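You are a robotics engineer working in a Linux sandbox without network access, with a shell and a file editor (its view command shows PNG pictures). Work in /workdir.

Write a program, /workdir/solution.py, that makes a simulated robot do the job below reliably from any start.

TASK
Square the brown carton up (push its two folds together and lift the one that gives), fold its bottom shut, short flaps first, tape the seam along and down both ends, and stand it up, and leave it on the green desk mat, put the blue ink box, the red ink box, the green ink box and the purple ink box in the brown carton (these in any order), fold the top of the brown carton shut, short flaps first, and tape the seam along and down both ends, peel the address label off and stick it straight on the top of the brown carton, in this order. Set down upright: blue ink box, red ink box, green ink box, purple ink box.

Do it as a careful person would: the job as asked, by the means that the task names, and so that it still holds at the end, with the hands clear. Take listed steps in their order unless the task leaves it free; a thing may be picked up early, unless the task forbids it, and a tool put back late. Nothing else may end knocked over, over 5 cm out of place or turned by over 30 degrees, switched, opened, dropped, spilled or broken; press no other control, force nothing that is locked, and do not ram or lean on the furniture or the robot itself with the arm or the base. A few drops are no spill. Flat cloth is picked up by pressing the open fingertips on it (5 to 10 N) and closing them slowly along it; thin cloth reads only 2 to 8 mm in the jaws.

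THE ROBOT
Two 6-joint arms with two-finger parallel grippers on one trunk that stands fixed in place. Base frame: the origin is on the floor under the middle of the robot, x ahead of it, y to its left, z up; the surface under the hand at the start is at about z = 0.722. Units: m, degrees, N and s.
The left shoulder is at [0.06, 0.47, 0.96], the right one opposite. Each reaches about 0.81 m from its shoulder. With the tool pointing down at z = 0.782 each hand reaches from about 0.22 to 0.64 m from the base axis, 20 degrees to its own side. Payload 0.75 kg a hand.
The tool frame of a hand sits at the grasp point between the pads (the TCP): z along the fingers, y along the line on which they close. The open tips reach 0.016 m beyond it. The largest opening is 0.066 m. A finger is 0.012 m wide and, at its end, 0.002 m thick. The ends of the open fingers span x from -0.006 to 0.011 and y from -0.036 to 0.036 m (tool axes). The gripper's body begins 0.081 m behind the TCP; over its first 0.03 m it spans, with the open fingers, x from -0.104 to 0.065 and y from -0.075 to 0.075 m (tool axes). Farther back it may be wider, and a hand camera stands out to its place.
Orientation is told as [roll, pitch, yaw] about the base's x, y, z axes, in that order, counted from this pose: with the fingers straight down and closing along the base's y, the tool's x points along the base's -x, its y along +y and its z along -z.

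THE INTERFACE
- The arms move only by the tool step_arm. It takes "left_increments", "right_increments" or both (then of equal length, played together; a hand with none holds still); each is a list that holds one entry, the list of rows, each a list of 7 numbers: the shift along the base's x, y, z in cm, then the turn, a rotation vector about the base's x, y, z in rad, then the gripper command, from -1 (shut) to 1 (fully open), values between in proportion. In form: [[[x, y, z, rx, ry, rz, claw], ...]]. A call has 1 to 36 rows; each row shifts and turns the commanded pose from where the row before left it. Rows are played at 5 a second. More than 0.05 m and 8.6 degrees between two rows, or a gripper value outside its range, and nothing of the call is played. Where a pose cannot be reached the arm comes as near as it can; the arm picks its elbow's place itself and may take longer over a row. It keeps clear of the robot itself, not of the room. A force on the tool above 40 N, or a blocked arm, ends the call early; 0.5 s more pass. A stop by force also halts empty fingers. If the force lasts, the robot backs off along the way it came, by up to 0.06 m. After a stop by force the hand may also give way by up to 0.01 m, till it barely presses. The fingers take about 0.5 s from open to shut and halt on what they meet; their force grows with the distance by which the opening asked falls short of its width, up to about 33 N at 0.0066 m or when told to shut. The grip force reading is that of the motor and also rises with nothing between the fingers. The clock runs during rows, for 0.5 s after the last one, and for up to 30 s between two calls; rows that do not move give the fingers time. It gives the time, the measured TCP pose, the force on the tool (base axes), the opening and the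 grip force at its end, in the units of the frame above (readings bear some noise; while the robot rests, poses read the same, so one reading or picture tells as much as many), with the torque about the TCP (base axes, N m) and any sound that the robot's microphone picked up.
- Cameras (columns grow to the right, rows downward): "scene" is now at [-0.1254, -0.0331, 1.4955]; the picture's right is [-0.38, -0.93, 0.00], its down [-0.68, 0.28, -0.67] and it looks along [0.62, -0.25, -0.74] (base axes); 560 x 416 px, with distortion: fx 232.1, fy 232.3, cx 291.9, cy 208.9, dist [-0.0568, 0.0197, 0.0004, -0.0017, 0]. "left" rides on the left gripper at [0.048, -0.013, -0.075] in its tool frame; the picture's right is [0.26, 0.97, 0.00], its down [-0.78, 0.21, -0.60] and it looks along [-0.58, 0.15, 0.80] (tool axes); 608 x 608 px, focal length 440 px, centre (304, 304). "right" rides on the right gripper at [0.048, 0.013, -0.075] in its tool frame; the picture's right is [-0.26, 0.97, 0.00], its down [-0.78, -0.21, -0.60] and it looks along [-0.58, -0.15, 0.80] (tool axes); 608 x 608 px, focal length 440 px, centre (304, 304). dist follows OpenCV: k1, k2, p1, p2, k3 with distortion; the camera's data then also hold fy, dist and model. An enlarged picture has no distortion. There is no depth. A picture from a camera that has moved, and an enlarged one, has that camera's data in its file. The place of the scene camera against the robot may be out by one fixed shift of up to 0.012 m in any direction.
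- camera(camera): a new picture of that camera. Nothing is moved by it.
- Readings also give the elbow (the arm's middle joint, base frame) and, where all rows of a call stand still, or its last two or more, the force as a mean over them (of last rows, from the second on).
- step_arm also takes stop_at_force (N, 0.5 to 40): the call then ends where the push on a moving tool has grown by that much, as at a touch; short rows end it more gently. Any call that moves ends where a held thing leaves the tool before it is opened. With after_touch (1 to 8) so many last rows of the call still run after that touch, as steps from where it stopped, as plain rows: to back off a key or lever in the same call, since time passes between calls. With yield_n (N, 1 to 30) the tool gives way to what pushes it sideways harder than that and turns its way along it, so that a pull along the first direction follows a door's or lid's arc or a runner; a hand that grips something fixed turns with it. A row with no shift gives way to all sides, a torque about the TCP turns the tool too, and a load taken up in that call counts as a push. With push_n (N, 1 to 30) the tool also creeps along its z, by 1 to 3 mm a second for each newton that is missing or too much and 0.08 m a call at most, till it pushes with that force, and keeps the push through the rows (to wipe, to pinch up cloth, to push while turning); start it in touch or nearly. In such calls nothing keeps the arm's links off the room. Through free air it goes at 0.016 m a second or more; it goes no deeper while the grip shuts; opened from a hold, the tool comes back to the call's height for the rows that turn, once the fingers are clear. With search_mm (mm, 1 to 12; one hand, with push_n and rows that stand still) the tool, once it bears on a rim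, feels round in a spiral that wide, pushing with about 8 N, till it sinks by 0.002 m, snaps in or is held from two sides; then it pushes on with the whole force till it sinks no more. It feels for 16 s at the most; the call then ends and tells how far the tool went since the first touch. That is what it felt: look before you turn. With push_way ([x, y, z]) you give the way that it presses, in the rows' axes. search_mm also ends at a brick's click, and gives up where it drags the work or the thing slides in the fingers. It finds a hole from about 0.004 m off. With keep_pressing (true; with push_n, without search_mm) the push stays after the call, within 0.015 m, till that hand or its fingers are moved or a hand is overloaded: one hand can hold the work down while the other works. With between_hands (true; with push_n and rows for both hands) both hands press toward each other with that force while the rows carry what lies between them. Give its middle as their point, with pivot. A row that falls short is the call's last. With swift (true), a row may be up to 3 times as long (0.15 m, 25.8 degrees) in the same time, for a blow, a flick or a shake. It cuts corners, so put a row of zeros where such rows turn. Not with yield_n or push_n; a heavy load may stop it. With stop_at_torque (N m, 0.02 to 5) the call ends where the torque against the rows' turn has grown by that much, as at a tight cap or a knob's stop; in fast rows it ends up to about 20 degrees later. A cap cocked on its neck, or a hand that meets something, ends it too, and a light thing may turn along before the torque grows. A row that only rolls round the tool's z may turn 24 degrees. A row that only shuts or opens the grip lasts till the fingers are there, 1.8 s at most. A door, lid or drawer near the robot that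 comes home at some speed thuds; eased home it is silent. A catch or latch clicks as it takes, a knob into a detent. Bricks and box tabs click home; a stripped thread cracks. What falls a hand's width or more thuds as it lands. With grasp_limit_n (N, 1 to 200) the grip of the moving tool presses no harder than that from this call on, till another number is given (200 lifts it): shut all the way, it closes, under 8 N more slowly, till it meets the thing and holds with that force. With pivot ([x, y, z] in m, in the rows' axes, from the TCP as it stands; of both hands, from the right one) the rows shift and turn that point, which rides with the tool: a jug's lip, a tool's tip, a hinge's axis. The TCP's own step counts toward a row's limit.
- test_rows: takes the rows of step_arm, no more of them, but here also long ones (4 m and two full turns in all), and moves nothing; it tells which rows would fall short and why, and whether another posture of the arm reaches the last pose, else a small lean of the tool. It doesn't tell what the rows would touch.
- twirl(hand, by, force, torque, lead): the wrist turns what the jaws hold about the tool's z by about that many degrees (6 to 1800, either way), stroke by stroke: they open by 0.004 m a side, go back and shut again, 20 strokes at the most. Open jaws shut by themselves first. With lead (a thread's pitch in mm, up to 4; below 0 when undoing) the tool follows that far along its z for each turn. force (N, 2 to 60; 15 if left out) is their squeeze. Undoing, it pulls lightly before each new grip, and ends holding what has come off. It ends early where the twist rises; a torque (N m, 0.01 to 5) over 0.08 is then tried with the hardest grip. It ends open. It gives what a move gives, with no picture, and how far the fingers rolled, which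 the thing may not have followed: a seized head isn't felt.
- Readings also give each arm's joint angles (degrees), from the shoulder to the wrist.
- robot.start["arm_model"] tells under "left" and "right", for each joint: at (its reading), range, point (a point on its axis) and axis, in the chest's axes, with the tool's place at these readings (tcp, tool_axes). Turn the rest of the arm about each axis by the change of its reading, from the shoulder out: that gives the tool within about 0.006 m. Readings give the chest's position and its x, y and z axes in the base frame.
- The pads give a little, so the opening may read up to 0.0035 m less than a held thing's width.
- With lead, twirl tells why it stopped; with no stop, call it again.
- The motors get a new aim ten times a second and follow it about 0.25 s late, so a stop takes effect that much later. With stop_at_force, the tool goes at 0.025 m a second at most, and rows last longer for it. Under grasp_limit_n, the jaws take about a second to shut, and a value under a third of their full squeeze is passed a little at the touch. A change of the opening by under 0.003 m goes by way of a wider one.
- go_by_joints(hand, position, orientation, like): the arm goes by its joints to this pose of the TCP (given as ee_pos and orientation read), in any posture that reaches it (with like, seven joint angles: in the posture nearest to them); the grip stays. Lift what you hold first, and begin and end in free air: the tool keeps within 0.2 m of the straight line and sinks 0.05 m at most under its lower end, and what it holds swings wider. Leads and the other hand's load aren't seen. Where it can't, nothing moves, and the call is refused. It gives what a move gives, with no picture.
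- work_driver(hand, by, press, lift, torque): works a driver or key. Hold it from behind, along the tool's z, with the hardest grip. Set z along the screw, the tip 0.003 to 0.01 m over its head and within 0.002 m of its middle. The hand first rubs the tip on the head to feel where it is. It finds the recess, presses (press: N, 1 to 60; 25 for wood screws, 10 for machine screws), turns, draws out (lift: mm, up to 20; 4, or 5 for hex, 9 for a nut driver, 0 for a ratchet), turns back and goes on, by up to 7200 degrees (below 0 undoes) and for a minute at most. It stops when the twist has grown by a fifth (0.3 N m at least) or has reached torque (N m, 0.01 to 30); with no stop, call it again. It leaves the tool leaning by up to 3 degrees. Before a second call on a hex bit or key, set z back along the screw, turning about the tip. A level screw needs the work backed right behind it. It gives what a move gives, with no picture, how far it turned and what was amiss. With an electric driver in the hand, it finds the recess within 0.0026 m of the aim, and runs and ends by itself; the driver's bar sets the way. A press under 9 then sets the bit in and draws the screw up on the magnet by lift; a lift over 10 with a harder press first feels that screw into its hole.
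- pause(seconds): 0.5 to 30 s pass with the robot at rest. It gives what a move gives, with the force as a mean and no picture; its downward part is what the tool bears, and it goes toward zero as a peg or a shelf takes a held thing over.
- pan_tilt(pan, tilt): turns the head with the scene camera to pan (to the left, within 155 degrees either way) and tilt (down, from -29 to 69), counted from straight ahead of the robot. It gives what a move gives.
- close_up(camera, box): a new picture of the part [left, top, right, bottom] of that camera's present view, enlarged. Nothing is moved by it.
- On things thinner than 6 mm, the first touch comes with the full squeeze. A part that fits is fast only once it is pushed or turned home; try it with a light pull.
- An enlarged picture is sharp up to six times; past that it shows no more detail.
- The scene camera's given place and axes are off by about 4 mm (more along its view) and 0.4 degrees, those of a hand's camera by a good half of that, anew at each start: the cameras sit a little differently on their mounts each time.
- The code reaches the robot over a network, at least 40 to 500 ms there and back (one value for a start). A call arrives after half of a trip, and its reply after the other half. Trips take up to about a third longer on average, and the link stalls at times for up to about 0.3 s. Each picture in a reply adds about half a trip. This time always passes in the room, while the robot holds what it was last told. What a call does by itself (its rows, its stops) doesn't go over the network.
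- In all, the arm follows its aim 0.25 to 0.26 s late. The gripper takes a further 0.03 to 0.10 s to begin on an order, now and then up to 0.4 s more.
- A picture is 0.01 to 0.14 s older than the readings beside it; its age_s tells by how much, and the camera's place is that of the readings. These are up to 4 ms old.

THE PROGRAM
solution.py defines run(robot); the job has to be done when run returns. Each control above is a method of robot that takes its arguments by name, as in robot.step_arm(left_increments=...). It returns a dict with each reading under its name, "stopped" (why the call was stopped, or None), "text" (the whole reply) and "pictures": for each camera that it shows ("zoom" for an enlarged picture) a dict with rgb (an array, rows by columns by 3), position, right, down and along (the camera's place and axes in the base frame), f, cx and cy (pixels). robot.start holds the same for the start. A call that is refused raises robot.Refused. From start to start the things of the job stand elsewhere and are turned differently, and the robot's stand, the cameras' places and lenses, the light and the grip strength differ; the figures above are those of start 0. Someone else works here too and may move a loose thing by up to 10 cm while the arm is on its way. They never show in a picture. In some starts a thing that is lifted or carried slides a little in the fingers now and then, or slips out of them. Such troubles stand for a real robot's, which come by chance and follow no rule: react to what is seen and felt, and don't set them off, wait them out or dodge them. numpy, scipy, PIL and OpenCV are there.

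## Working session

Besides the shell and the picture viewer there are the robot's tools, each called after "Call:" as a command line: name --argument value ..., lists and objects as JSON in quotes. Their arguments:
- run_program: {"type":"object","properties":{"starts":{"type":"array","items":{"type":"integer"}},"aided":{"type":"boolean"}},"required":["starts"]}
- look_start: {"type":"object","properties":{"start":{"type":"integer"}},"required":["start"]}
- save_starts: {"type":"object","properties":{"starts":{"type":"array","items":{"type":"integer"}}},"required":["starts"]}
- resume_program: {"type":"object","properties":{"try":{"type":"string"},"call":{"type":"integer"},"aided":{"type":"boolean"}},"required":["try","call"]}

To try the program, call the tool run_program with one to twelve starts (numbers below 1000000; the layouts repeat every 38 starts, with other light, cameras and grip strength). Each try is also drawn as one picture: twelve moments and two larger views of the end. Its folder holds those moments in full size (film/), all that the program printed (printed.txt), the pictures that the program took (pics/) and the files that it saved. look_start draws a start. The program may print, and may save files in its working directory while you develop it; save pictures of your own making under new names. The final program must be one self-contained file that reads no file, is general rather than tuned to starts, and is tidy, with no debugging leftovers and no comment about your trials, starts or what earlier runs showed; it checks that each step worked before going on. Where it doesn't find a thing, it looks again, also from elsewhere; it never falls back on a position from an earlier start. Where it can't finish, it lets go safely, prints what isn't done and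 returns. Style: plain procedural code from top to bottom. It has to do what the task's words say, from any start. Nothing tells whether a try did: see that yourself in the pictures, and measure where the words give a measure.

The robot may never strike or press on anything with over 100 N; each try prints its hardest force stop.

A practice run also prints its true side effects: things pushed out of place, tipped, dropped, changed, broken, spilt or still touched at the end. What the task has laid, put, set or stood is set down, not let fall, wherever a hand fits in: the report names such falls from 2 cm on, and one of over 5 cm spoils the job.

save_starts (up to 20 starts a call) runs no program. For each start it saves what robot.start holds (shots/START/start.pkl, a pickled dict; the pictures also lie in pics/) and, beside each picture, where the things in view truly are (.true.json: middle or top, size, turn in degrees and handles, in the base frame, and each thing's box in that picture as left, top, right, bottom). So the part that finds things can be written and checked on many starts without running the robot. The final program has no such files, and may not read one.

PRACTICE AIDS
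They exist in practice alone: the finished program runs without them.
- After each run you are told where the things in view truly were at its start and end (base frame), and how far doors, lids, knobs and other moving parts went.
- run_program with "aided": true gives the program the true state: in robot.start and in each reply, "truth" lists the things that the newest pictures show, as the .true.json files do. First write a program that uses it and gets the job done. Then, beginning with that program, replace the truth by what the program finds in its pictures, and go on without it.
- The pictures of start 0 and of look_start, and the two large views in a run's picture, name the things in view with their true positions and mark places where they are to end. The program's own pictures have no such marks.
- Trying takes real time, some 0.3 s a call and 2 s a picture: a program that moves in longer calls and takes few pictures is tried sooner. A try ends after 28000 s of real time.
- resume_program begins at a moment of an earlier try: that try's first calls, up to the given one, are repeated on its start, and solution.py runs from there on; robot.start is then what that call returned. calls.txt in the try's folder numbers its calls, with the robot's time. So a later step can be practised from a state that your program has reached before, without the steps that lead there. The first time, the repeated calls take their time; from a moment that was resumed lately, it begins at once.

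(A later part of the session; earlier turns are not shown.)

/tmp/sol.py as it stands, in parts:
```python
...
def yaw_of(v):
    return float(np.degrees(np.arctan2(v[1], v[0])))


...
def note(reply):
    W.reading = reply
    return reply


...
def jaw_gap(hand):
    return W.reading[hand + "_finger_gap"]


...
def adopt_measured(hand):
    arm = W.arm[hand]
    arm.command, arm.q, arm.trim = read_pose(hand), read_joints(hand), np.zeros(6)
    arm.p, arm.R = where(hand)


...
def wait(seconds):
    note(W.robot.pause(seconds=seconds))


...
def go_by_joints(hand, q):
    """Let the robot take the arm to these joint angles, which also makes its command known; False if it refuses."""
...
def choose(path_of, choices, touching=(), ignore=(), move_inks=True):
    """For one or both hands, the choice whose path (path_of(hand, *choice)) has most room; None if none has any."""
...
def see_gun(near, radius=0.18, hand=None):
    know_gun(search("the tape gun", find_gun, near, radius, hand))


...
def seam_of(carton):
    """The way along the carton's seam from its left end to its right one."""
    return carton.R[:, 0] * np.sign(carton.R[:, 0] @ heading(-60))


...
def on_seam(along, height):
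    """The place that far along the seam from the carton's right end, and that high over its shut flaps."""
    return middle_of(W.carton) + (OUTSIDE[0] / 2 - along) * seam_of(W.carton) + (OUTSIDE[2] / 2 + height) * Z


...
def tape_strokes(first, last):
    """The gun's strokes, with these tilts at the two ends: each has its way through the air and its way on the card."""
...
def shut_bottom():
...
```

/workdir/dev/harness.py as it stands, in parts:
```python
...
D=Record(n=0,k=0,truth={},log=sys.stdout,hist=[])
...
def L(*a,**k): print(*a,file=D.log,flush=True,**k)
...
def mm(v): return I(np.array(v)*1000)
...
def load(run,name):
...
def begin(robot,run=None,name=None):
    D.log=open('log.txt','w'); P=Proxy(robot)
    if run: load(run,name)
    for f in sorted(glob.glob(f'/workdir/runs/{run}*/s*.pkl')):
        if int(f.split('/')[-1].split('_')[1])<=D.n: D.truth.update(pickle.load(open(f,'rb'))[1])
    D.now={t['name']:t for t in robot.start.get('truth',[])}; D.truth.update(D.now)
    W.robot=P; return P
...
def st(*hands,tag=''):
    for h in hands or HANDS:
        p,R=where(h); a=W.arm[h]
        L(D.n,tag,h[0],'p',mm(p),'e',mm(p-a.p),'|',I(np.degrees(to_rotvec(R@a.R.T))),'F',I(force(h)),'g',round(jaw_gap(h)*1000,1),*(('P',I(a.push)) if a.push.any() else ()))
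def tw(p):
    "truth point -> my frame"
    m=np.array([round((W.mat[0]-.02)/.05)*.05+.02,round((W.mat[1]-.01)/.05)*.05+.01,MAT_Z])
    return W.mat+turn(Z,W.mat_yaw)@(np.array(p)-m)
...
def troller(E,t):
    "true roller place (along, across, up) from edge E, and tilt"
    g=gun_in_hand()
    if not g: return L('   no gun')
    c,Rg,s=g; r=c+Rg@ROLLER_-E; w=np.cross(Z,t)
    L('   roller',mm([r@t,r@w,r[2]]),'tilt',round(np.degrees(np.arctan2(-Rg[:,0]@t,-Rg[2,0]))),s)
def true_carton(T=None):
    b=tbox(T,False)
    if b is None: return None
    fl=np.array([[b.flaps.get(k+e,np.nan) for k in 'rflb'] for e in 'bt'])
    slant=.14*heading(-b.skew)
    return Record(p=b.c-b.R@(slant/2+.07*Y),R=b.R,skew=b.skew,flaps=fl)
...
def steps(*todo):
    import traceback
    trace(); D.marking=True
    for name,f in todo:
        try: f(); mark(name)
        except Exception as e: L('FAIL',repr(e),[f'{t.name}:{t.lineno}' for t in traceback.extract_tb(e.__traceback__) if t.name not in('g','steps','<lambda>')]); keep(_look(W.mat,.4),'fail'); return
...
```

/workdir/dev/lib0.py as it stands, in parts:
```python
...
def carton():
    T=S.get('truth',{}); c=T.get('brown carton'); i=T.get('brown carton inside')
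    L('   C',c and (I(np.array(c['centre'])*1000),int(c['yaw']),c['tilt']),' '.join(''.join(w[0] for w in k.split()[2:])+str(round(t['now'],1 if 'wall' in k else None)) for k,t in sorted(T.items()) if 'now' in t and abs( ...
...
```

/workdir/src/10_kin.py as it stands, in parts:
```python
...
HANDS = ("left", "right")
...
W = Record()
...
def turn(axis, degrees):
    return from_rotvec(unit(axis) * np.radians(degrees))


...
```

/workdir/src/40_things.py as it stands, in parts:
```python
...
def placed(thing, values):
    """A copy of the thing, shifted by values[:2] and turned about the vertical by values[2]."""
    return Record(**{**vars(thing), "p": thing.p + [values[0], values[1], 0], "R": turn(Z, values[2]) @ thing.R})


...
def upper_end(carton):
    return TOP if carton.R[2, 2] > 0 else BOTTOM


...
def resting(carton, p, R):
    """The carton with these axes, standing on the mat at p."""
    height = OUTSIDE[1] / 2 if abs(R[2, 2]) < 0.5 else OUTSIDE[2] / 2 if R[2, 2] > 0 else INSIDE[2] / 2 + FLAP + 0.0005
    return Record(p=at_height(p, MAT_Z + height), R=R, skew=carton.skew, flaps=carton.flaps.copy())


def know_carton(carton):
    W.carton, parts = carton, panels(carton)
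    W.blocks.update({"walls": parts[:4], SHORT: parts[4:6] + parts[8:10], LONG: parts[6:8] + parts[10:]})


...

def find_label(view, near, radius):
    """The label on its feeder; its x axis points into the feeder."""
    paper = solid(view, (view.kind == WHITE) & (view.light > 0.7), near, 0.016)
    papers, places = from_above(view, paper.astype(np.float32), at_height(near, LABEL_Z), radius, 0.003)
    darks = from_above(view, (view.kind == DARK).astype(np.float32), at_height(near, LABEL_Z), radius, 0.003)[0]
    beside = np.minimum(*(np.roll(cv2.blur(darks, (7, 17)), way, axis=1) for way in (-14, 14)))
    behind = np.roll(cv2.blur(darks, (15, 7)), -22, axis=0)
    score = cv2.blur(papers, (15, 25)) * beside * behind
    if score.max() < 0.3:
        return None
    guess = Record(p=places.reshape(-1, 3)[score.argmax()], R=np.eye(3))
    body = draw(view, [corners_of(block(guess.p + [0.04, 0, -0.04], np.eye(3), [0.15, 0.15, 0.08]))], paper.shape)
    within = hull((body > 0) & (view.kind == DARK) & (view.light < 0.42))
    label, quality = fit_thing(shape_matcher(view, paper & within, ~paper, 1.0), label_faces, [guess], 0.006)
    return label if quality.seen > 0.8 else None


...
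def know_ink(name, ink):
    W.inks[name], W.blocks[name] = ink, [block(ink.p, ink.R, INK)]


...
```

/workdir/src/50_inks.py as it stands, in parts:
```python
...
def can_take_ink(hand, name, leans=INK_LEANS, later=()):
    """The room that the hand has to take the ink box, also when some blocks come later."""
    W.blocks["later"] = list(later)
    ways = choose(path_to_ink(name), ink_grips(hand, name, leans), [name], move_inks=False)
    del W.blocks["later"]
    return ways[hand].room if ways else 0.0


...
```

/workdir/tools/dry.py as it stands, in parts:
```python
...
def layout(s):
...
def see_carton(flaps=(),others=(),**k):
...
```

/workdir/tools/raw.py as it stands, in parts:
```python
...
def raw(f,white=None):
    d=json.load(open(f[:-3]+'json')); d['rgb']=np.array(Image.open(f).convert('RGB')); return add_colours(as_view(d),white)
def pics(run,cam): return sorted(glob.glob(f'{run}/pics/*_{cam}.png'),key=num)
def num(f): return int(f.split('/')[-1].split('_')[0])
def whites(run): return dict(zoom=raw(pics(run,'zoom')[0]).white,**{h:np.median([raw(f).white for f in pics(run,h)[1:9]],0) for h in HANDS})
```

```bash
cd /workdir; cat runs/076_start256/log.txt; cat runs/076_start253/log.txt;  awk '{print $1,$2,$4}' runs/075_start256/calls.txt | sed -n '420,560p' | awk '{printf "%s:%d:%s ", $1,$2,substr($3,1,2)}'; tail -45 runs/075_start253/calls.txt | awk '{printf "%s:%d:%s ", $1,$2,substr($4,1,2)}'; cat /tmp/p.py; cat tools/raw.py
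```

```text
== mark cal call 60 t 121.0
62 red tape gun 473 -420 749 
63 carton 451 -14 -97 no truth q 98 1 1 x1
64 red tape gun 475 -420 749 
66 blue ink box 294 148 751 err -1 0 0 y0 tilt0
68 red ink box 295 252 751 err -1 -1 0 y1 tilt0
70 green ink box 466 161 751 err 0 1 0 y2 tilt0
72 purple ink box 399 250 751 err -1 -1 0 y-0 tilt0
73 address label 530 236 795 err 2 0 0 y0 tilt0
== mark survey call 74 t 131.0
74 choose path_to_gun r(12,0) r1.00 0s
76 red tape gun 475 -420 749 err 1 -1 0 y-1 tilt0
83 gun grip -43 -18 -22 b48 tw0 gap 21.9/20N
== mark gun call 84 t 149.9
== mark cal call 60 t 136.2
62 red tape gun 563 -398 749 
63 carton 503 -50 -84 no truth q 98 1 1 x1
64 red tape gun 560 -399 749 
66 blue ink box 383 195 751 err -2 -1 0 y1 tilt0
68 red ink box 417 273 751 err -3 -1 0 y-2 tilt0
70 green ink box 508 160 751 err -2 0 0 y2 tilt0
72 purple ink box 526 233 751 err -2 -1 0 y-0 tilt0
73 address label 635 209 795 err -1 0 0 y-0 tilt0
== mark survey call 74 t 150.8
74 choose peel_label l(72,90,0) r0.45 0s
74 choose path_to_ink l(1,0,0.066) r1.00 0s
76 green ink box 510 163 751 err 0 2 0 y0 tilt0
80 choose set_ink_down l(480 288 751,0,0.085) r1.00 0s
86 green ink box 480 289 751 err 3 1 0 y0 tilt0
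86 choose peel_label l(66,90,0) r1.00 0s
90 address label 635 208 795 err 0 0 0 y1 tilt0
95 label 636 209 795 y21.0 t0 z 794 796 l e 0 0 1 F -7 5 4 | r e -3 1 -1 F 0 0 0 |
97 label 637 209 801 y21.0 t0 z 795 806 l e 2 0 6 F -10 6 8 | r e -3 1 -1 F 1 0 1 |
99 label 599 199 879 y21.0 t30 z 858 900 l e -1 4 -2 F 5 -6 -5 | r e -3 1 -1 F 0 -1 -1 |
== mark gun call 100 t 213.3
420:782:st 421:783:st 422:784:st 423:785:st 424:786:st 425:788:st 426:789:st 427:790:st 428:791:st 429:792:st 430:793:cl 431:798:st 432:799:go 433:803:st 434:808:st 435:808:cl 436:810:st 437:813:st 438:814:st 439:815:st 440:815:st 441:816:st 442:817:st 443:818:st 444:819:st 445:820:st 446:820:st 447:821:st 448:822:st 449:823:st 450:824:st 451:825:st 452:825:st 453:826:st 454:827:st 455:829:st 456:831:st 457:831:st 458:833:st 459:834:st 460:835:st 461:836:st 462:837:st 463:838:st 464:839:st 465:839:st 466:840:st 467:841:st 468:842:st 469:843:st 470:843:st 471:859:pa 472:861:st 473:863:st 474:863:cl 475:870:st 476:876:st 477:877:cl 478:878:cl 479:879:cl 480:880:cl 481:881:cl 482:882:cl 483:889:st 484:889:cl 485:892:st 486:893:st 487:894:st 488:895:st 489:896:st 490:899:st 491:903:st 492:903:cl 493:905:st 494:906:st 495:908:st 496:911:st 497:915:st 498:916:st 499:924:st 500:927:st 501:927:cl 502:930:st 503:931:st 504:932:st 505:935:st 506:936:st 507:937:st 508:940:st 509:943:st 510:945:st 511:946:st 512:948:st 513:950:st 514:951:st 515:952:st 516:959:st 517:960:st 518:968:st 519:973:st 520:978:st 521:980:st 522:982:st 523:984:st 524:985:st 525:987:st 526:988:st 527:990:st 528:991:st 529:993:st 530:994:st 531:995:st 532:1001:st 533:1009:st 534:1014:st 535:1019:st 536:1021:st 537:1023:st 538:1023:cl 539:1031:st 540:1033:st 541:1033:cl 542:1035:cl 543:1035:ca 544:1036:st 545:1038:st 546:1043:st 547:1043:cl 548:1045:cl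 549:1046:cl 550:1046:cl 551:1047:cl 552:1048:cl 553:1056:st 554:1056:cl 555:1058:st 556:1059:st 557:1062:st 558:1067:st 559:1067:cl 560:1069:st 1010:2289:st 1011:2292:st 1012:2293:st 1013:2295:st 1014:2296:st 1015:2298:st 1016:2304:st 1017:2312:st 1018:2317:st 1019:2323:st 1020:2325:st 1021:2327:st 1022:2327:cl 1023:2336:st 1024:2338:st 1025:2339:cl 1026:2340:cl 1027:2341:ca 1028:2347:st 1029:2347:cl 1030:2349:cl 1031:2350:cl 1032:2356:st 1033:2357:cl 1034:2358:st 1035:2360:st 1036:2365:st 1037:2366:cl 1038:2367:cl 1039:2368:cl 1040:2369:cl 1041:2371:cl 1042:2372:cl 1043:2372:cl 1044:2374:cl 1045:2375:cl 1046:2376:cl 1047:2378:cl 1048:2379:cl 1049:2379:cl 1050:2381:cl 1051:2382:cl 1052:2382:cl 1053:2384:cl 1054:2385:cl import sys; sys.path.insert(0,'/workdir/tools')
from dry import *
D.log=sys.stdout; layout(25)
know_carton(resting(Record(skew=90.,flaps=np.full((2,4),90.)),np.array([.439,-.106,0]),turn(Z,-31)))
for n in INKS: del W.inks[n],W.blocks[n]
l0=W.label
for dy in (-4,0,4):
    know_label(placed(l0,[.005,0,dy]))
    try: H.peel_label()
    except Stuck as e: print(e)
    W.arm['left'].load=None; park('left')
layout(36); g=W.inks['green']
for d in (0,.005,.01,.02):
    know_ink('green',placed(g,[d,0,0])); print(d,[[round(can_take_ink(h,'green',(l,)),1) for l in (30,-30,42,-42,-52,-62)] for h in HANDS])
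"views from a run's own pictures"
import sys,json; sys.path.insert(0,'/workdir/dev')
import harness as H
from harness import *
def raw(f,white=None):
    d=json.load(open(f[:-3]+'json')); d['rgb']=np.array(Image.open(f).convert('RGB')); return add_colours(as_view(d),white)
def pics(run,cam): return sorted(glob.glob(f'{run}/pics/*_{cam}.png'),key=num)
def num(f): return int(f.split('/')[-1].split('_')[0])
def whites(run): return dict(zoom=raw(pics(run,'zoom')[0]).white,**{h:np.median([raw(f).white for f in pics(run,h)[1:9]],0) for h in HANDS})
```

```bash
cd /workdir; for d in runs/07[12]_*; do echo $d $(grep -m1 -o "gap [0-9.]*/[0-9]*N" $d/log.txt) $(grep "mark long " $d/log.txt| cut -d' ' -f4-); done | sort -t/ -k3 -n | head -8; f=$(for d in runs/072_*; do echo $(grep -m1 -o "/[0-9]*N" $d/log.txt|tr -d /N) $d; done | sort -n | grep -v "^runs" | head -2 | cut -d' ' -f2); for d in $f; do echo $d; sed -n '/mark long /,/mark tape /p' $d/log.txt | grep -v "ink box" | cut -c1-170; done
```

```text
runs/071_start63
runs/071_start97
runs/072_start121 gap 23.1/21N call 351 t 704.7
runs/072_start128 gap 23.4/21N call 350 t 700.6
runs/071_start81 gap 23.4/22N call 377 t 763.1
runs/071_start88 gap 23.2/23N call 363 t 658.4
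runs/071_start95 gap 24.5/23N call 379 t 735.6
runs/071_start84 gap 23.1/26N call 280 t 500.5
runs/072_start121
== mark long call 351 t 704.7
354 carton 431 -95 -34 no truth q 89 3 0 x1
355 red tape gun 432 -528 749 err 0 1 0 y-1 tilt0
359 choose hold_flaps_shut l(0,50,0) r1.00 0s
361 carton 431 -94 -32 err 0 -1 -1 y1.9 t0 skew 88/89 flaps 93 51 92 49 / 88 48 87 54 (- -1 - -) q 80 2 1 x1
367 bear 0 0 0
368 tape l e 0 0 3 F 1 -3 28 | r e -1 0 4 F 0 -1 0 | 431 -92 848 y-34 up 0 0 -90 s89.1 90 90 90 90
368 choose path_to_gun r(32,0) r1.00 0s
370 red tape gun 432 -528 749 err 0 1 0 y-1 tilt0
375 choose lay_tape r(-5,55) r1.00 0s
378 orange aside -7 q 0.76
383 bear -3 2 0
   roller -8 -5 -61 tilt 0 grip -43 -17 -18 b50 tw6 gap 23.1/21N
384 tape l e 0 0 2 F -1 0 28 | r e 2 -3 1 F 19 0 -3 | 431 -92 848 y-34 up 0 0 -90 s89.1 90 90 90 90
  !! 385 step_arm heard: rip, rip
   roller -9 -1 -7 tilt 1 grip -43 -18 -18 b49 tw7 gap 24.1/21N
386 tape l e 0 0 2 F 0 1 28 | r e -2 1 1 F -7 -9 -9 | 431 -92 848 y-34 up 0 0 -90 s89.1 90 90 90 90
  !! 388 step_arm heard: rip
388 bear 0 0 0
   roller 13 -3 13 tilt 1 grip -45 -17 -20 b49 tw-0 gap 21.8/21N
389 tape l e 0 0 2 F 0 0 27 | r e 0 -3 1 F 12 4 6 | 431 -92 848 y-34 up 0 0 -90 s89.1 90 90 90 90
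  !! 391 step_arm heard: rip
391 bear 0 0 0
   roller 32 2 14 tilt 0 grip -45 -16 -20 b48 tw-1 gap 21.8/21N
392 tape l e 0 0 2 F -1 -1 27 | r e 0 -4 1 F 11 6 6 | 431 -92 848 y-34 up 0 0 -90 s89.1 90 90 90 90
  !! 393 step_arm heard: rip
   roller 45 -1 13 tilt 1 grip -46 -17 -19 b49 tw-1 gap 21.8/21N
394 tape l e 0 0 2 F 0 1 27 | r e 4 -8 2 F 12 6 7 | 431 -92 848 y-34 up 0 0 -90 s89.1 90 90 90 90
398 bear 0 0 0
   roller 47 0 13 tilt 1 grip -46 -17 -20 b49 tw-1 gap 21.8/21N
399 tape l e 0 -2 -1 F 5 0 3 | r e 2 -7 2 F 5 2 1 | 431 -93 848 y-34 up 0 0 -90 s89.0 90 90 90 90
  !! 400 step_arm heard: rip, rip, rip
  !! 401 step_arm heard: rip, rip, rip
   roller 196 5 12 tilt 58 grip -45 -17 -22 b47 tw6 gap 23.1/21N
402 tape l e -2 -1 0 F 2 0 0 | r e 0 -2 -6 F 1 -9 -2 | 430 -93 848 y-34 up 0 0 -90 s89.0 90 90 90 90
402 choose hold_carton_down l(0.015,0.11,70,58) r1.00 0s
405 bear 0 0 0
  !! 407 step_arm heard: rip
409 bear 11 -7 0
   roller 226 17 -32 tilt 44 grip -50 -14 -25 b42 tw-11 gap 25.2/21N
410 tape l e 1 1 4 F 0 0 26 | r e 0 0 7 F -5 17 -5 | 430 -93 848 y-34 up 0 0 -90 s89.0 91 90 90 90
  !! 411 step_arm heard: snap
   roller 229 20 -70 tilt 44 grip -50 -13 -25 b41 tw-12 gap 25.5/21N
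412 tape l e 1 1 4 F 2 0 26 | r e 0 1 8 F -6 4 1 | 430 -93 848 y-34 up 0 0 -90 s89.0 91 90 91 90
417 choose put_gun_back r(32,0) r1.00 0s
  !! 419 step_arm stopped in row 23 (right hand): the held thing left the tool; the commanded pose is now the measured one
TROUBLE 419 Stuck('something has slipped out of the fingers') ['tape_bottom:18', 'tape_seam:216', 'put_gun_back:62', 'go_to_start:76', 'travel:306', 'follow:294', 'play:7
425 carton 430 -95 -32 no truth q 79 2 0 x1
426 red tape gun 466 -643 749 err 0 0 0 y-1 tilt0
430 choose hold_flaps_shut l(0,50,0) r1.00 0s
432 carton 430 -94 -32 err 0 -1 -1 y2.4 t0 skew 88/89 flaps 90 90 91 89 / 91 90 91 90 (- 0 - -) q 74 2 0 x1
436 bear 0 0 0
437 tape l e -3 -4 4 F 3 -5 28 | r e 0 0 -1 F 2 -1 2 | 429 -95 848 y-34 up 0 0 -90 s89.0 91 90 91 90
437 choose path_to_gun r(22,0) r1.00 0s
439 red tape gun 466 -642 749 err 0 1 0 y-1 tilt0
444 choose lay_tape r(-5,55) r1.00 0s
446 orange aside -6 q 0.75
451 bear -3 2 0
   roller -10 -4 -61 tilt 0 grip -43 -18 -19 b49 tw6 gap 23.5/21N
452 tape l e -3 -4 4 F -1 -1 26 | r e 2 -3 2 F 19 2 -2 | 430 -95 848 y-34 up 0 0 -90 s89.0 91 90 91 90
  !! 453 step_arm heard: rip, rip
   roller -10 0 -8 tilt 2 grip -43 -19 -19 b48 tw9 gap 24.8/21N
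454 tape l e -3 -4 4 F 0 0 27 | r e -4 3 0 F -7 -9 -10 | 430 -95 848 y-34 up 0 0 -90 s89.0 91 90 91 90
  !! 456 step_arm heard: rip
456 bear 0 0 0
   roller 13 3 13 tilt 1 grip -46 -17 -22 b47 tw-0 gap 21.8/20N
457 tape l e -3 -4 4 F 0 0 26 | r e 0 -3 1 F 12 6 6 | 430 -95 848 y-34 up 0 0 -90 s89.0 91 90 91 90
  !! 459 step_arm heard: rip
459 bear 0 0 0
   roller 30 6 14 tilt 1 grip -45 -17 -22 b46 tw-1 gap 21.8/21N
460 tape l e -3 -4 4 F 0 -1 27 | r e 1 -3 0 F 12 5 6 | 430 -95 848 y-34 up 0 0 -90 s89.0 91 90 91 90
  !! 461 step_arm heard: rip
   roller 47 4 14 tilt 1 grip -45 -16 -21 b47 tw-1 gap 21.8/20N
462 tape l e -3 -4 4 F 0 0 26 | r e 4 -7 0 F 11 5 6 | 430 -95 848 y-34 up 0 0 -90 s89.0 91 90 91 90
467 bear 0 0 0
   roller 48 5 14 tilt 1 grip -45 -16 -21 b47 tw-1 gap 21.8/21N
468 tape l e 1 -1 -3 F 1 0 -2 | r e 3 -7 3 F 9 4 7 | 430 -95 848 y-34 up 0 0 -90 s89.0 91 90 91 90
  !! 469 step_arm heard: rip, rip, rip
  !! 470 step_arm heard: rip, rip, rip
   roller 195 5 12 tilt 58 grip -46 -17 -23 b46 tw6 gap 23.5/21N
471 tape l e 0 0 -1 F 0 0 -2 | r e 1 0 -4 F 2 -6 0 | 430 -94 849 y-34 up 0 0 -90 s89.0 90 90 90 90
471 choose hold_carton_down l(0.015,0.11,70,58) r1.00 0s
474 bear 0 0 0
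  !! 476 step_arm heard: rip
477 bear 8 -5 0
   roller 226 15 -32 tilt 44 grip -50 -14 -26 b42 tw-11 gap 24.5/20N
478 tape l e 2 0 3 F 2 -2 26 | r e 3 1 8 F -4 12 -5 | 430 -94 848 y-34 up 0 0 -90 s89.0 90 90 90 90
  !! 479 step_arm heard: rip
   roller 226 18 -71 tilt 44 grip -51 -13 -27 b41 tw-11 gap 24.8/21N
480 tape l e 2 0 3 F 2 -2 27 | r e 4 0 7 F -5 4 0 | 430 -94 848 y-34 up 0 0 -90 s89.0 91 90 91 90
485 choose put_gun_back r(32,0) r1.00 0s
  !! 486 step_arm heard: snap
491 red tape gun 440 -530 749 err 0 1 0 y-2 tilt0
491 choose is_taped r(25,10,0) r1.00 0s
494 carton 428 -95 -33 err -2 -1 -1 y1.5 t0 skew 88/89 flaps 90 88 90 90 / 91 90 91 90 (0 1 - -) q 79 3 0 x1
496 orange 37 27
496 orange 65 61 64 62 61 62 61 60 58 58 58 58 56 57
496 orange 12 16
== mark tape call 497 t 1048.6
runs/072_start128
== mark long call 350 t 700.6
355 carton 421 -94 -34 no truth q 90 1 1 x1
356 red tape gun 465 -415 749 
360 choose hold_flaps_shut l(0,50,0) r1.00 0s
362 carton 421 -93 -33 err -3 -3 -1 y0.4 t0 skew 88/88 flaps 88 46 95 49 / 88 46 88 54 (- -1 - -) q 80 1 1 x1
364 bear 0 0 0
365 tape l e -2 -1 4 F 0 0 27 | r e 0 0 3 F 1 -1 0 | 424 -91 848 y-34 up 0 0 -90 s88.6 90 90 90 90
365 choose path_to_gun r(12,0) r1.00 0s
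367 red tape gun 464 -415 749 err -4 -5 0 y-1 tilt0
372 choose lay_tape r(-5,55) r1.00 0s
375 orange aside -1 q 0.80
378 bear 0 0 0
   roller -14 -13 -67 tilt 1 grip -48 -17 -18 b50 tw7 gap 23.4/21N
379 tape l e -1 -1 3 F -1 0 27 | r e 2 -2 2 F 20 2 -2 | 425 -90 848 y-34 up 0 0 -90 s88.6 90 90 90 90
  !! 380 step_arm heard: rip, rip
   roller -12 -11 -11 tilt 2 grip -50 -18 -18 b49 tw8 gap 24.3/21N
381 tape l e -1 -1 3 F -1 0 27 | r e -3 2 3 F -6 -8 -10 | 425 -90 848 y-34 up 0 0 -90 s88.6 90 90 90 90
  !! 383 step_arm heard: rip
383 bear 0 0 0
   roller 16 -10 13 tilt 1 grip -51 -17 -19 b48 tw-1 gap 21.8/21N
384 tape l e -1 0 3 F -1 1 27 | r e 0 -2 7 F 11 5 9 | 425 -90 848 y-34 up 0 0 -90 s88.6 90 90 90 90
  !! 386 step_arm heard: rip
386 bear 0 0 0
   roller 34 -10 13 tilt 0 grip -51 -17 -19 b48 tw-1 gap 21.8/21N
387 tape l e 0 0 3 F 0 1 29 | r e 0 -1 6 F 10 5 8 | 426 -89 848 y-34 up 0 0 -90 s88.6 90 90 90 90
  !! 388 step_arm heard: rip
   roller 47 -7 12 tilt 1 grip -51 -17 -20 b48 tw-1 gap 21.8/20N
389 tape l e 0 0 3 F 0 2 28 | r e 3 -6 6 F 10 4 8 | 426 -89 848 y-34 up 0 0 -90 s88.6 90 90 90 90
393 bear 0 0 0
   roller 56 -3 13 tilt 0 grip -52 -17 -19 b48 tw-2 gap 21.8/22N
394 tape l e -1 -1 -1 F 5 1 2 | r e -2 -4 2 F -10 -6 -9 | 425 -91 848 y-34 up 0 0 -90 s88.6 90 90 90 90
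  !! 395 step_arm heard: rip, rip, rip, rip
  !! 396 step_arm heard: rip, rip, rip
   roller 199 0 10 tilt 57 grip -50 -17 -20 b46 tw5 gap 23.0/21N
397 tape l e -3 -1 -1 F 4 0 1 | r e 0 0 -6 F 1 -11 -2 | 424 -91 848 y-34 up 0 0 -90 s88.5 90 90 90 90
397 choose hold_carton_down l(0.015,0.11,70,58) r1.00 0s
400 bear 0 0 0
  !! 402 step_arm heard: rip
404 bear 14 -9 0
   roller 225 8 -34 tilt 44 grip -54 -14 -23 b42 tw-12 gap 25.4/21N
405 tape l e 1 0 3 F 0 -1 26 | r e 0 1 7 F -4 16 -5 | 425 -90 848 y-34 up 0 0 -90 s88.5 91 90 91 90
  !! 406 step_arm heard: snap
   roller 225 8 -71 tilt 44 grip -55 -14 -23 b42 tw-12 gap 25.4/21N
407 tape l e 2 0 3 F 0 1 26 | r e 0 3 6 F -5 5 1 | 427 -87 848 y-34 up 0 0 -90 s88.5 92 90 91 90
412 choose put_gun_back r(12,0) r1.00 0s
418 red tape gun 477 -418 749 err -4 -6 0 y-1 tilt0
418 choose is_taped r(25,10,0) r1.00 0s
421 carton 420 -95 -33 err -4 -4 -1 y0.4 t0 skew 88/88 flaps 90 85 90 87 / 93 90 92 90 (- -1 - -) q 76 1 2 x1
423 orange 30 17
423 orange 66 66 66 67 65 65 65 62 62 62 60 60 58 60
423 orange 49 50
== mark tape call 424 t 890.6
```

```bash
cd /workdir; cat > /tmp/q.py <<'E'
import sys; sys.path.insert(0,'/workdir/tools')
from raw import *
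load('076_start253','survey')
r='runs/075_start253'; w=whites(r)
f=[f for f in pics(r,'zoom') if 70<=num(f)<=75]; print(f)
new=H.find_label
src=open('/tmp/src_075/40_things.py').read(); i=src.index('def find_label'); j=src.index('\n\n\n',i)
exec(src[i:j],vars(H)); old=H.find_label
for x in f:
    v=raw(x,w['zoom'])
    for g in (old,new):
        l=g(v,W.mat,DESK_RADIUS); print(num(x),l and (mm(l.p),round(yaw_of(l.R[:,0]))))
E
python3 /tmp/q.py; cat src/75_pack.py | head -60; grep -n "make_room" src/*.py
```

```text
[]
# ---------------------------------------------------------------- packing

def drag_carton(place, yaw):
    """Pinch a long flap of the open carton and draw it to that place, with its seam along yaw."""
    def path_of(hand, side, lean, roll):
        hinge, out, up = hinge_of(W.carton, TOP, side)
        seam, bent = yaw_of(seam_of(W.carton)), turn(np.cross(out, up), W.carton.flaps[TOP, side])
        grip, R = hinge + bent @ ((FLAP - 0.016) * up + CARD_THICKNESS / 2 * out), bent @ leaning(seam, lean, roll)
        stations = [(at_height(t * (place - W.carton.p), 0), turn(Z, t * (yaw - seam))) for t in np.linspace(0, 1, 5)]
        return ([pose(grip + 0.05 * bent @ up, R, 0.035)]
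                + [pose(W.carton.p + by + spin @ (grip - W.carton.p), spin @ R) for by, spin in stations])

    for _ in range(4):
        if dist(W.carton.p[:2], place[:2]) < 0.01 and abs(yaw_of(seam_of(W.carton)) - yaw) < 4:
            return
        goal = resting(W.carton, place, turn(Z, yaw - yaw_of(seam_of(W.carton))) @ W.carton.R)
        make_room(footprint(goal), 0.03)
        choices = [(side, lean, roll) for lean in (0, -20, 20, -35, 35) for side in LONG for roll in (0, 180)]
        hand = "right" if choose(path_of, {"right": choices}, ignore=CARTON) else "left"
        _, down, *onward = get_ready("draw the carton round", path_of, {hand: choices}, see_carton, ignore=CARTON)[hand]
        move(hand, down, speed=0.06)
        set_jaws(hand, 0.0)
        move(hand, *onward, speed=0.04, spin_speed=15, rest=1)
        debug("carry")
        set_jaws(hand, 0.035)
        shift(hand, -0.07 * W.arm[hand].R[:, 2])
        know_carton(goal)
        see_carton()
    raise Stuck("the carton does not follow")


def keep_at_spot():
    """Bring the upright carton back to the work spot if it has strayed."""
    p, askew, folded = W.carton.p[:2], abs(yaw_of(seam_of(W.carton)) - TAPING_YAW), flap_angles(LONG).min() > 25
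    if max(dist(p, W.spot[:2]) / 0.028, askew / 9) > (1.8 if folded else 1) or dist(p, SHOULDER["right"][:2]) > 0.543:
        (carry if folded else drag_carton)(W.spot, TAPING_YAW)


def handiest_ink(names):
    names = sorted(names, key=lambda name: W.inks[name].p[1])
    return max(names, key=lambda name: (can_take_ink("right", name, (0,)) > 0.3, can_take_ink("left", name) > 0.3))


def spread_flaps():
    """Bend the top flaps outward, so that a hand fits between them; first move the ink boxes that they would cut off."""
    keep_at_spot()
    spread = Record(**{**vars(W.carton), "flaps": np.array([[90] * 4, [-55] * 4])})
    if W.spot[1] - W.mat[1] > 0.05:
        names = set(INKS)
        while names:
            name = handiest_ink(names)
            bring_ink(name, "right", (0,), panels(spread))
            names.remove(name)
    else:
        make_room(footprint(spread), 0.04)
    fold_flaps(SHORT, (-85, -55), (-34, -22))
    fold_flaps(LONG, (-105, -105), (-49, -49))


def pack_ink(name):
src/25_plan.py:86:        if move_inks and make_room(swept, 0.004, touching):
src/50_inks.py:193:def make_room(balls, margin, except_for=()):
src/60_carton.py:136:        make_room(footprint(W.carton), 0.025)
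src/60_carton.py:137:        make_room(np.array([[*W.spot, 0.17]]), 0.0)
src/60_carton.py:141:            make_room(footprint(goal, resting(goal, (goal.p + W.carton.p) / 2, W.carton.R)), 0.05)
src/60_carton.py:178:    make_room(footprint(goal, resting(goal, (place + W.carton.p) / 2, turning(0.5) @ W.carton.R)), 0.05)
src/75_pack.py:17:        make_room(footprint(goal), 0.03)
src/75_pack.py:55:        make_room(footprint(spread), 0.04)
```

```bash
cd /workdir; ls runs/075_start253/pics | grep zoom.png | head -20 | tr '\n' ' '; sed -n 60,104p src/75_pack.py; sed -n 125,208p src/60_carton.py; grep -n "def joint_lag" -A16 src/10_kin.py
```

```text
009_zoom.png 080_zoom.png 081_zoom.png 082_zoom.png 083_zoom.png 084_zoom.png 085_zoom.png 086_zoom.png 088_zoom.png 089_zoom.png 090_zoom.png 091_zoom.png 092_zoom.png 093_zoom.png 094_zoom.png 095_zoom.png 097_zoom.png 098_zoom.png 099_zoom.png 100_zoom.png def pack_ink(name):
    """Stand an ink box in the carton: two go between the short bottom flaps and two on the left one."""
    bring_ink(name, "right", (0,))
    take_ink("right", name, (0,))
    see_carton()
    seam, middle = seam_of(W.carton), at_height(middle_of(W.carton), MAT_Z + INK[2] / 2)
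    places = [middle + along * seam + across * np.cross(Z, seam) + layers * CARD_THICKNESS * Z
              for along, layers in ((0.005, 1), (-0.046, 2)) for across in (0.02, -0.033)]
    place = next(p for p in places if all(dist(p, W.inks[packed].p) > 0.03 for packed in W.packed))
    set_ink_down("right", [(place, yaw_of(seam) + yaw, 0.17) for yaw in (90, -90, 83, -83, 97, -97)])
    see_ink(name, place, hand="right")
    W.packed.append(name)


def pack_inks():
    while len(W.packed) < len(INKS):
        keep_at_spot()
        pack_ink(handiest_ink(set(INKS) - set(W.packed)))


def slide_onto_mat():
    """Push the shut carton by its left end until it is wholly on the mat."""
    def shove():
        yaw = yaw_of(seam_of(W.carton))
        shoves = [length * heading(yaw + slant) for slant in (0, -12, 12, -24, 24) for length in np.arange(0, 0.12, 0.004)]
        return min(shoves, key=lambda by: max(overhang(W.carton.p + by, yaw), -0.012))

    def path_of(hand, lean, side, roll):
        seam, p = seam_of(W.carton), on_seam(OUTSIDE[0], -0.045)
        R = turn(seam, side) @ leaning(yaw_of(seam), lean, roll)
        return [pose(p - 0.03 * seam + 0.04 * Z, R, OPEN), pose(p - 0.02 * seam), pose(p), pose(p + shove())]

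    choices = [(lean, side, roll) for side in (0, 25, -25, 45) for roll in (0, 180) for lean in (49, 56, 42, 35, 28, 20)]
    for _ in range(4):
        if overhang(W.carton.p, yaw_of(seam_of(W.carton))) < -0.003:
            return
        if overhang(W.carton.p + shove(), yaw_of(seam_of(W.carton))) > -0.005:
            carry(W.spot, TAPING_YAW)
            continue
        path = get_ready("slide the carton", path_of, {"left": choices}, see_carton, ignore=CARTON)["left"]
        move("left", *path, speed=0.04)
        move("left", path[1], path[0])
        know_carton(placed(W.carton, shove()))
        see_carton()
    raise Stuck("the carton juts out over the mat")
def lies_handy():
    """Whether both hands have room at the flat carton's folds, the right one where its arm is stiff enough."""
    ways = choose(path_to_folds, SQUEEZES, ["desk"], CARTON)
    return ways and min(way.room for way in ways.values()) > 0.46 and dist(right_fold(2)[:2], SHOULDER["right"][:2]) < 0.42


def square_up():
    """Slide the flat carton to where the hands can squeeze it, and squeeze at slightly different heights until it opens."""
    place = [max(min(0.4, W.mat[0] - 0.04), W.desk_front + 0.11, 0.35), max(-0.172, W.mat[1] + 0.06)]
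    goal, snags = resting(W.carton, place, turn(Z, -92) @ turn(X, -90)), []
    for higher in (0, -0.0013, 0.0013, 0, -0.0026, 0.0026):
        make_room(footprint(W.carton), 0.025)
        make_room(np.array([[*W.spot, 0.17]]), 0.0)
        for _ in range(10):
            if lies_handy() or dist(W.carton.p, goal.p) < 0.01 and angle_between(W.carton.R, goal.R) < 3:
                break
            make_room(footprint(goal, resting(goal, (goal.p + W.carton.p) / 2, W.carton.R)), 0.05)
            if not any(push_flat_carton(goal, per_degree, snags) for per_degree in (0.0028, 0.008, 0.001)):
                break
        squeeze_open(higher)
        see_carton(others=[Record(**{**vars(W.carton), "skew": 80.0})])
        if W.carton.skew > 30:
            return
    raise Stuck("the carton does not open")


def seam_of(carton):
    """The way along the carton's seam from its left end to its right one."""
    return carton.R[:, 0] * np.sign(carton.R[:, 0] @ heading(-60))


def carry(place, yaw, tumble=0):
    """Clamp the carton between both hands and set it down there, its seam along yaw, its near side rolled up by tumble."""
    def turning(share):
        seam = seam_of(W.carton)
        return turn(Z, share * wrap(yaw - yaw_of(seam))) @ turn(-seam, share * tumble)

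    def path_of(hand, lean, side, offset):
        carton, seam = W.carton, seam_of(W.carton)
        end = seam if hand == "right" else -seam
        middle = middle_of(carton)
        out = turn(-seam, side - tumble / 2) @ Z
        R, reach = frame(-sin(lean) * end - cos(lean) * out, x=-out), (OUTSIDE[0] / 2 + 0.001) * end + offset * out
        last = resting(carton, place, turning(1) @ carton.R).p
        top = MAT_Z + 0.175 if tumble else middle[2] + (0.002 if W.packed else 0.02)
        stations = [(at_height(middle + t * (last - middle), top), turning(t)) for t in np.linspace(0, 1, 7)]
        return ([pose(middle + reach + 0.028 * end + 0.03 * out, R, OPEN), pose(middle + reach + 0.02 * end, R),
                 pose(middle + reach)]
                + [pose(p + spin @ reach, spin @ R) for p, spin in stations + [(last, turning(1))]]
                + [pose(last + turning(1) @ (reach + 0.025 * end))])

    goal = resting(W.carton, place, turning(1) @ W.carton.R)
    goal.skew = 90.0
    make_room(footprint(goal, resting(goal, (place + W.carton.p) / 2, turning(0.5) @ W.carton.R)), 0.05)
    sides = (0, -10, 10, -20, -30) if tumble else (0, -20, 20, -40, -55)
    choices = [(lean, side, offset) for side in sides for lean in (56, 49, 63, 70) for offset in (0.012, 0.024)]
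    if not tumble and not is_lying(W.carton) and flap_angles(SHORT).min() > 70:
        choices += [(lean, side, 0.03) for lean in (40, 32, 25) for side in (-20, -40, -55, -70)]
    paths = get_ready("turn the carton", path_of, dict.fromkeys(HANDS, choices), see_carton, ignore=CARTON)
    goal = resting(goal, place, turning(1) @ W.carton.R)
    move_both({hand: paths[hand][1:2] for hand in HANDS})
    settle(*HANDS)
    move_both({hand: paths[hand][2:3] for hand in HANDS}, speed=0.04)
    for i, share in enumerate([0, *np.linspace(0, 1, 7), 1], 2):
        squeeze = 8 * turning(share) @ seam_of(W.carton)
        W.arm["left"].push, W.arm["right"].push = squeeze, -squeeze
        move_both({hand: paths[hand][i:i + 1] for hand in HANDS}, speed=0.05, rest=3 * (i == 2))
        if i in (2, 6, 9, 10): debug("carry")
    relax(*HANDS)
    move_both({hand: paths[hand][-1:] for hand in HANDS}, speed=0.03)
    know_carton(goal)
    see_carton(others=fallen(goal) if tumble else ())


def stand_carton(end_up, place):
    """Roll the carton over, a quarter turn at a time, until that end is up."""
    for _ in range(5):
        if not is_lying(W.carton) and upper_end(W.carton) == end_up:
            return
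        if not -102 < yaw_of(seam_of(W.carton)) < -68:
            carry(W.spot, ROLLING_YAW)
        points = W.carton.R[:, 2] * (1 if end_up == TOP else -1)
        carry(place, ROLLING_YAW, -90 if points[0] > 0.3 else 90)
    raise Stuck("the carton does not stand")
145:def joint_lag(hand, q, way):
146-    """Degrees by which the joints rest off their command after moving that way (+1 or -1)."""
147-    p, R, axes, places = chain(hand, q)
148-    masses = [(0.8, p - 0.126 * R[:, 2] - 0.01 * R[:, 0], 6),
149-              (0.85, 0.35 * places[2] + 0.65 * places[3], 3),
150-              (0.8, 0.3 * places[1] + 0.7 * places[2], 2)]
151-    load = W.arm[hand].load
152-    if load:
153-        masses.append((load.mass, p + R @ load.centre, 6))
154-        p = p + R @ load.contact
155-    torque = np.zeros(6)
156-    for mass, centre, joints in masses:
157-        lever = centre - places[:joints]
158-        torque[:joints] += 9.8 * mass * (lever[:, 0] * axes[:joints, 1] - lever[:, 1] * axes[:joints, 0])
159-    sag = np.array([0, 0.147, 0.12, 0.9, 0.45, 1.5]) * torque
160-    friction = np.array([0.08, 0.05, 0.05, 0.17, 0.22, 0.2])
161-    friction = friction + np.array([0, 0.095, 0.09, 0.2, 0.2, 0.5]) * np.abs(torque)
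```

```bash
cd /workdir; sed -i 's/if 70<=num(f)<=75/if 88<=num(f)<=93/' /tmp/q.py; (python3 /tmp/q.py > /tmp/q.out 2>&1 &)
cat > /tmp/p2.py <<'E'
import sys; sys.path.insert(0,'/workdir/tools')
from dry import *
D.log=sys.stdout
for d in (0,.008):
    layout(36); print('spot',W.spot,'mat',W.mat,{n:mm(W.inks[n].p) for n in INKS},mm(W.label.p))
    know_ink('green',placed(W.inks['green'],[d,0,0]))
    know_carton(resting(Record(skew=88.,flaps=np.zeros((2,4))),np.array([.377,-.162,0]),turn(Z,-94)@turn(X,-90)))
    print([[round(can_take_ink(h,'green',(l,)),1) for l in INK_LEANS] for h in HANDS])
    try: H.shut_bottom()
    except Stuck as e: print('STUCK',e)
E
(python3 /tmp/p2.py > /tmp/p2.out 2>&1 &)
cat > dev/t256.py <<'E'
exec(open('/workdir/dev/harness.py').read())
def setup(robot):
    P=begin(robot,'076_start256','survey'); D.tags={'tape','gun'}; D.tries=1; D.n=482
    note(robot.start) if 'left_ee_pos' in robot.start else wait(0.5)
    for h in HANDS:
        adopt_measured(h); W.arm[h].gap=jaw_gap(h); go_by_joints(h,PARKED[h])
    _look(W.mat,.45); t=true_carton(); t.flaps=np.nan_to_num(t.flaps); L(t.flaps)
    e=upper_end(t); t.flaps[e]=[88,50,88,50]; know_carton(t)
    for n in INKS:
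        x=D.now.get(n+' ink box')
        if x: know_ink(n,Record(p=tw(x['centre']),R=turn(Z,x['yaw'])))
    see_gun(W.mat,DESK_RADIUS); see_carton(range(4))
def verbose():
    _play=play
    def p(steps,*a,**k):
        r=_play(steps,*a,**k)
        if W.arm['right'].load and W.arm['right'].push.any() and abs(W.arm['right'].push[2])<1 and 'right' in steps:
            _look(W.carton.p+.05*Z,.22); troller(on_seam(0,0),-seam_of(W.carton)); st('right')
        return r
    globals()['play']=p
E
cat > solution.py <<'E'
exec(open('/workdir/dev/t256.py').read())
def run(robot):
    setup(robot); verbose()
    def reach():
        for t in [(f,55) for f in (-10,-15,-20,-25,-30,-40)]+[(-5,l) for l in (62,68,75,82)]:
            w=choose(lambda h,*t:[a for s in tape_strokes(*t) for p in s for a in p],{'right':[t]},CARTON,['arm'],False)
    steps(('hold',hold_flaps_shut),('gun',take_gun),('reach',reach),('tape',lay_tape))
E
sleep 20; cat /tmp/q.out /tmp/p2.out; sed -n 161,170p src/10_kin.py; grep -n "JOINT_GIVE =" src/*
```

```text
['runs/075_start253/pics/088_zoom.png', 'runs/075_start253/pics/089_zoom.png', 'runs/075_start253/pics/090_zoom.png', 'runs/075_start253/pics/091_zoom.png', 'runs/075_start253/pics/092_zoom.png', 'runs/075_start253/pics/093_zoom.png']
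88 None
88 None
89 ('623 196 795', 21)
89 ('623 196 795', 21)
90 ('624 197 795', 21)
90 None
91 ('623 196 795', 21)
91 ('623 196 795', 21)
92 ('624 197 795', 21)
92 None
93 ('623 197 795', 21)
93 ('623 197 795', 21)
spot [ 0.41  -0.122  0.722] mat [ 0.42  -0.19   0.722] {'blue': '319 43 749', 'red': '280 145 749', 'green': '577 -5 751', 'purple': '395 90 749'} 486 138 795
[[0.0, 0.0, 0.0, 0.0, 0.0, 0.0, 0.0, 0.0, 0.0], [0.0, 0.0, 0.0, 0.0, 0.0, 0.0, 0.0, 0.0, 0.0]]
0 choose path_to_ink None 0s
   why r (0,30,0.066)limit (1,30,0.066)reach (2,30,0.066)reach (3,30,0.066)reach (0,-30,0.066)reach (1,-30,0.066)reach (2,-30,0.066)limit (3,-30,0.066)reach (0,15,0.066)reach (1,15,0.066)reach (2,15,0.066)reach (3,15,0.066)reach (0,-15,0.066)reach (1,-15,0.066)reach
STUCK there is no room to take the green ink box
spot [ 0.41  -0.122  0.722] mat [ 0.42  -0.19   0.722] {'blue': '319 43 749', 'red': '280 145 749', 'green': '577 -5 751', 'purple': '395 90 749'} 486 138 795
[[0.0, 0.0, 0.0, 0.0, 0.0, 0.0, 0.0, 0.0, 0.0], [0.0, 0.0, 0.0, 0.0, 0.0, 0.0, 0.0, 0.0, 0.0]]
0 choose path_to_ink None 0s
   why r (0,30,0.066)reach (1,30,0.066)reach (2,30,0.066)reach (3,30,0.066)reach (0,-30,0.066)reach (1,-30,0.066)reach (2,-30,0.066)reach (3,-30,0.066)reach (0,15,0.066)reach (1,15,0.066)reach (2,15,0.066)reach (3,15,0.066)reach (0,-15,0.066)reach (1,-15,0.066)reach
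STUCK there is no room to take the green ink box
    friction = friction + np.array([0, 0.095, 0.09, 0.2, 0.2, 0.5]) * np.abs(torque)
    pushed = JOINT_GIVE * (np.cross(p - places, W.arm[hand].push) * axes).sum(1)
    return sag - way * friction - pushed


# ---------------------------------------------------------------- clearance

def grid(xs, ys, zs, radius):
    return [(x, y, z, radius) for x in xs for y in ys for z in zs]

src/10_kin.py:91:JOINT_GIVE = np.array([0.72, 0.147, 0.12, 0.9, 0.5, 5.5])  # degrees per N m
```

```bash
cd /workdir
python3 - <<'E'
import re
s=open('/tmp/q.py').read()
s=s.replace("f=[f for f in pics(r,'zoom') if 88<=num(f)<=93]","f=pics(r,'zoom')[-19:-18]").replace("g(v,W.mat,DESK_RADIUS)","g(v,np.array([.624,.197,.795]),.15)")
open('/tmp/q.py','w').write(s)
E
python3 /tmp/q.py
```

```text
['runs/075_start253/pics/1103_zoom.png']
1103 ('653 114 795', 23)
1103 None
```

Call:
resume_program --try "075_start256" --call 482 --aided true

```text
start 256: the program crashed; ended at 884 s after 3 calls; force stops 0; side effects: none; picture: runs/077_start256/film.png
truly, at the start (base frame, m): brown carton middle [0.449, -0.015, 0.724], turned -97.0 degrees; green desk mat top [0.42, -0.09, 0.722], turned -90.0 degrees; blue ink box middle [0.296, 0.148, 0.751], turned -164.0 degrees; brown carton inside top [0.399, -0.009, 0.795], turned -97.0 degrees; red ink box middle [0.299, 0.253, 0.751], turned -2.0 degrees; green ink box middle [0.468, 0.159, 0.751], turned -91.0 degrees; purple ink box middle [0.402, 0.25, 0.751], turned -151.0 degrees; address label middle [0.531, 0.234, 0.795], turned -86.0 degrees; brown carton front bottom flap middle [0.358, -0.004, 0.724], turned to 0.0 degrees (shut 90.0, open 0.0); brown carton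 left bottom flap middle [0.365, 0.025, 0.73], turned to 0.0 degrees (shut 90.0, open 0.0); brown carton back bottom flap middle [0.342, -0.143, 0.733], turned to 0.0 degrees (shut 90.0, open 0.0); brown carton left wall middle [0.452, 0.015, 0.73], turned to 2.0 degrees (shut 90.0, open 0.0); brown carton back wall middle [0.433, -0.154, 0.733], turned to 178.0 degrees (shut 90.0, open 0.0); label feeder middle [0.572, 0.237, 0.757], turned -86.0 degrees; brown carton left top flap middle [0.539, 0.005, 0.73], turned to 0.0 degrees (shut 90.0, open 0.0); brown carton front top flap middle [0.539, -0.025, 0.724], turned to 0.0 degrees (shut 90.0, open 0.0)
truly, at the end (base frame, m): brown carton middle [0.384, -0.155, 0.848], turned -36.0 degrees; blue ink box middle [0.451, 0.284, 0.751], turned 179.0 degrees; red ink box middle [0.304, 0.28, 0.751], turned -27.0 degrees; green ink box middle [0.268, 0.242, 0.751], turned -78.0 degrees; purple ink box middle [0.353, 0.286, 0.751], turned 178.0 degrees; address label middle [0.534, 0.249, 0.795], turned -92.0 degrees
truly, parts that move: brown carton front bottom flap turns from 90 (shut) to 0 (open) degrees: 0 at the start, 0 to 81.9 on the way, 47.8 at the end; brown carton left bottom flap turns from 90 (shut) to 0 (open) degrees: 0 at the start, 0 to 143.2 on the way, 86.9 at the end; brown carton back bottom flap turns from 90 (shut) to 0 (open) degrees: 0 at the start, 0 to 90.9 on the way, 53.3 at the end; brown carton left wall turns from 90 (shut) to 0 (open) degrees: 2 at the start, 2 to 135 on the way, 89.5 at the end; brown carton back wall turns from 90 (shut) to 0 (open) degrees: 178 at the start, 45 to 178 on the way, 90.5 at the end; brown carton left top flap turns from 90 (shut) to 0 (open) degrees: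 0 at the start, -1.4 to 1.9 on the way, 0.2 at the end; brown carton front top flap turns from 90 (shut) to 0 (open) degrees: 0 at the start, -8 to 2.3 on the way, -1.4 at the end; brown carton back top flap turns from 90 (shut) to 0 (open) degrees: 0 at the start, -0.8 to 15.3 on the way, 2.8 at the end
Traceback (most recent call last):
  File "solution.py", line 3, in run
    setup(robot); verbose()
    ~~~~~^^^^^^^
  File "<string>", line 7, in setup
AttributeError: 'NoneType' object has no attribute 'flaps'
```

```bash
cd /workdir; python3 - <<'E'
s=open('dev/t256.py').read()
a=s.index("    _look(W.mat,.45)"); b=s.index("    for n in INKS")
s=s[:a]+"    _look(W.mat,.45); fl=np.zeros((2,4)); fl[BOTTOM]=[88,50,88,50]\n    know_carton(resting(Record(skew=89.,flaps=fl),np.array([.425,-.098,0]),turn(Z,-36)@turn(X,180)))\n"+s[b:]
open('dev/t256.py','w').write(s)
E
grep -n "def resting" -A10 src/*.py | cut -c1-170
```

```text
src/40_things.py:163:def resting(carton, p, R):
src/40_things.py-164-    """The carton with these axes, standing on the mat at p."""
src/40_things.py-165-    height = OUTSIDE[1] / 2 if abs(R[2, 2]) < 0.5 else OUTSIDE[2] / 2 if R[2, 2] > 0 else INSIDE[2] / 2 + FLAP + 0.0005
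src/40_things.py-166-    return Record(p=at_height(p, MAT_Z + height), R=R, skew=carton.skew, flaps=carton.flaps.copy())
src/40_things.py-167-
src/40_things.py-168-
src/40_things.py-169-def know_carton(carton):
src/40_things.py-170-    W.carton, parts = carton, panels(carton)
src/40_things.py-171-    W.blocks.update({"walls": parts[:4], SHORT: parts[4:6] + parts[8:10], LONG: parts[6:8] + parts[10:]})
src/40_things.py-172-
src/40_things.py-173-
```

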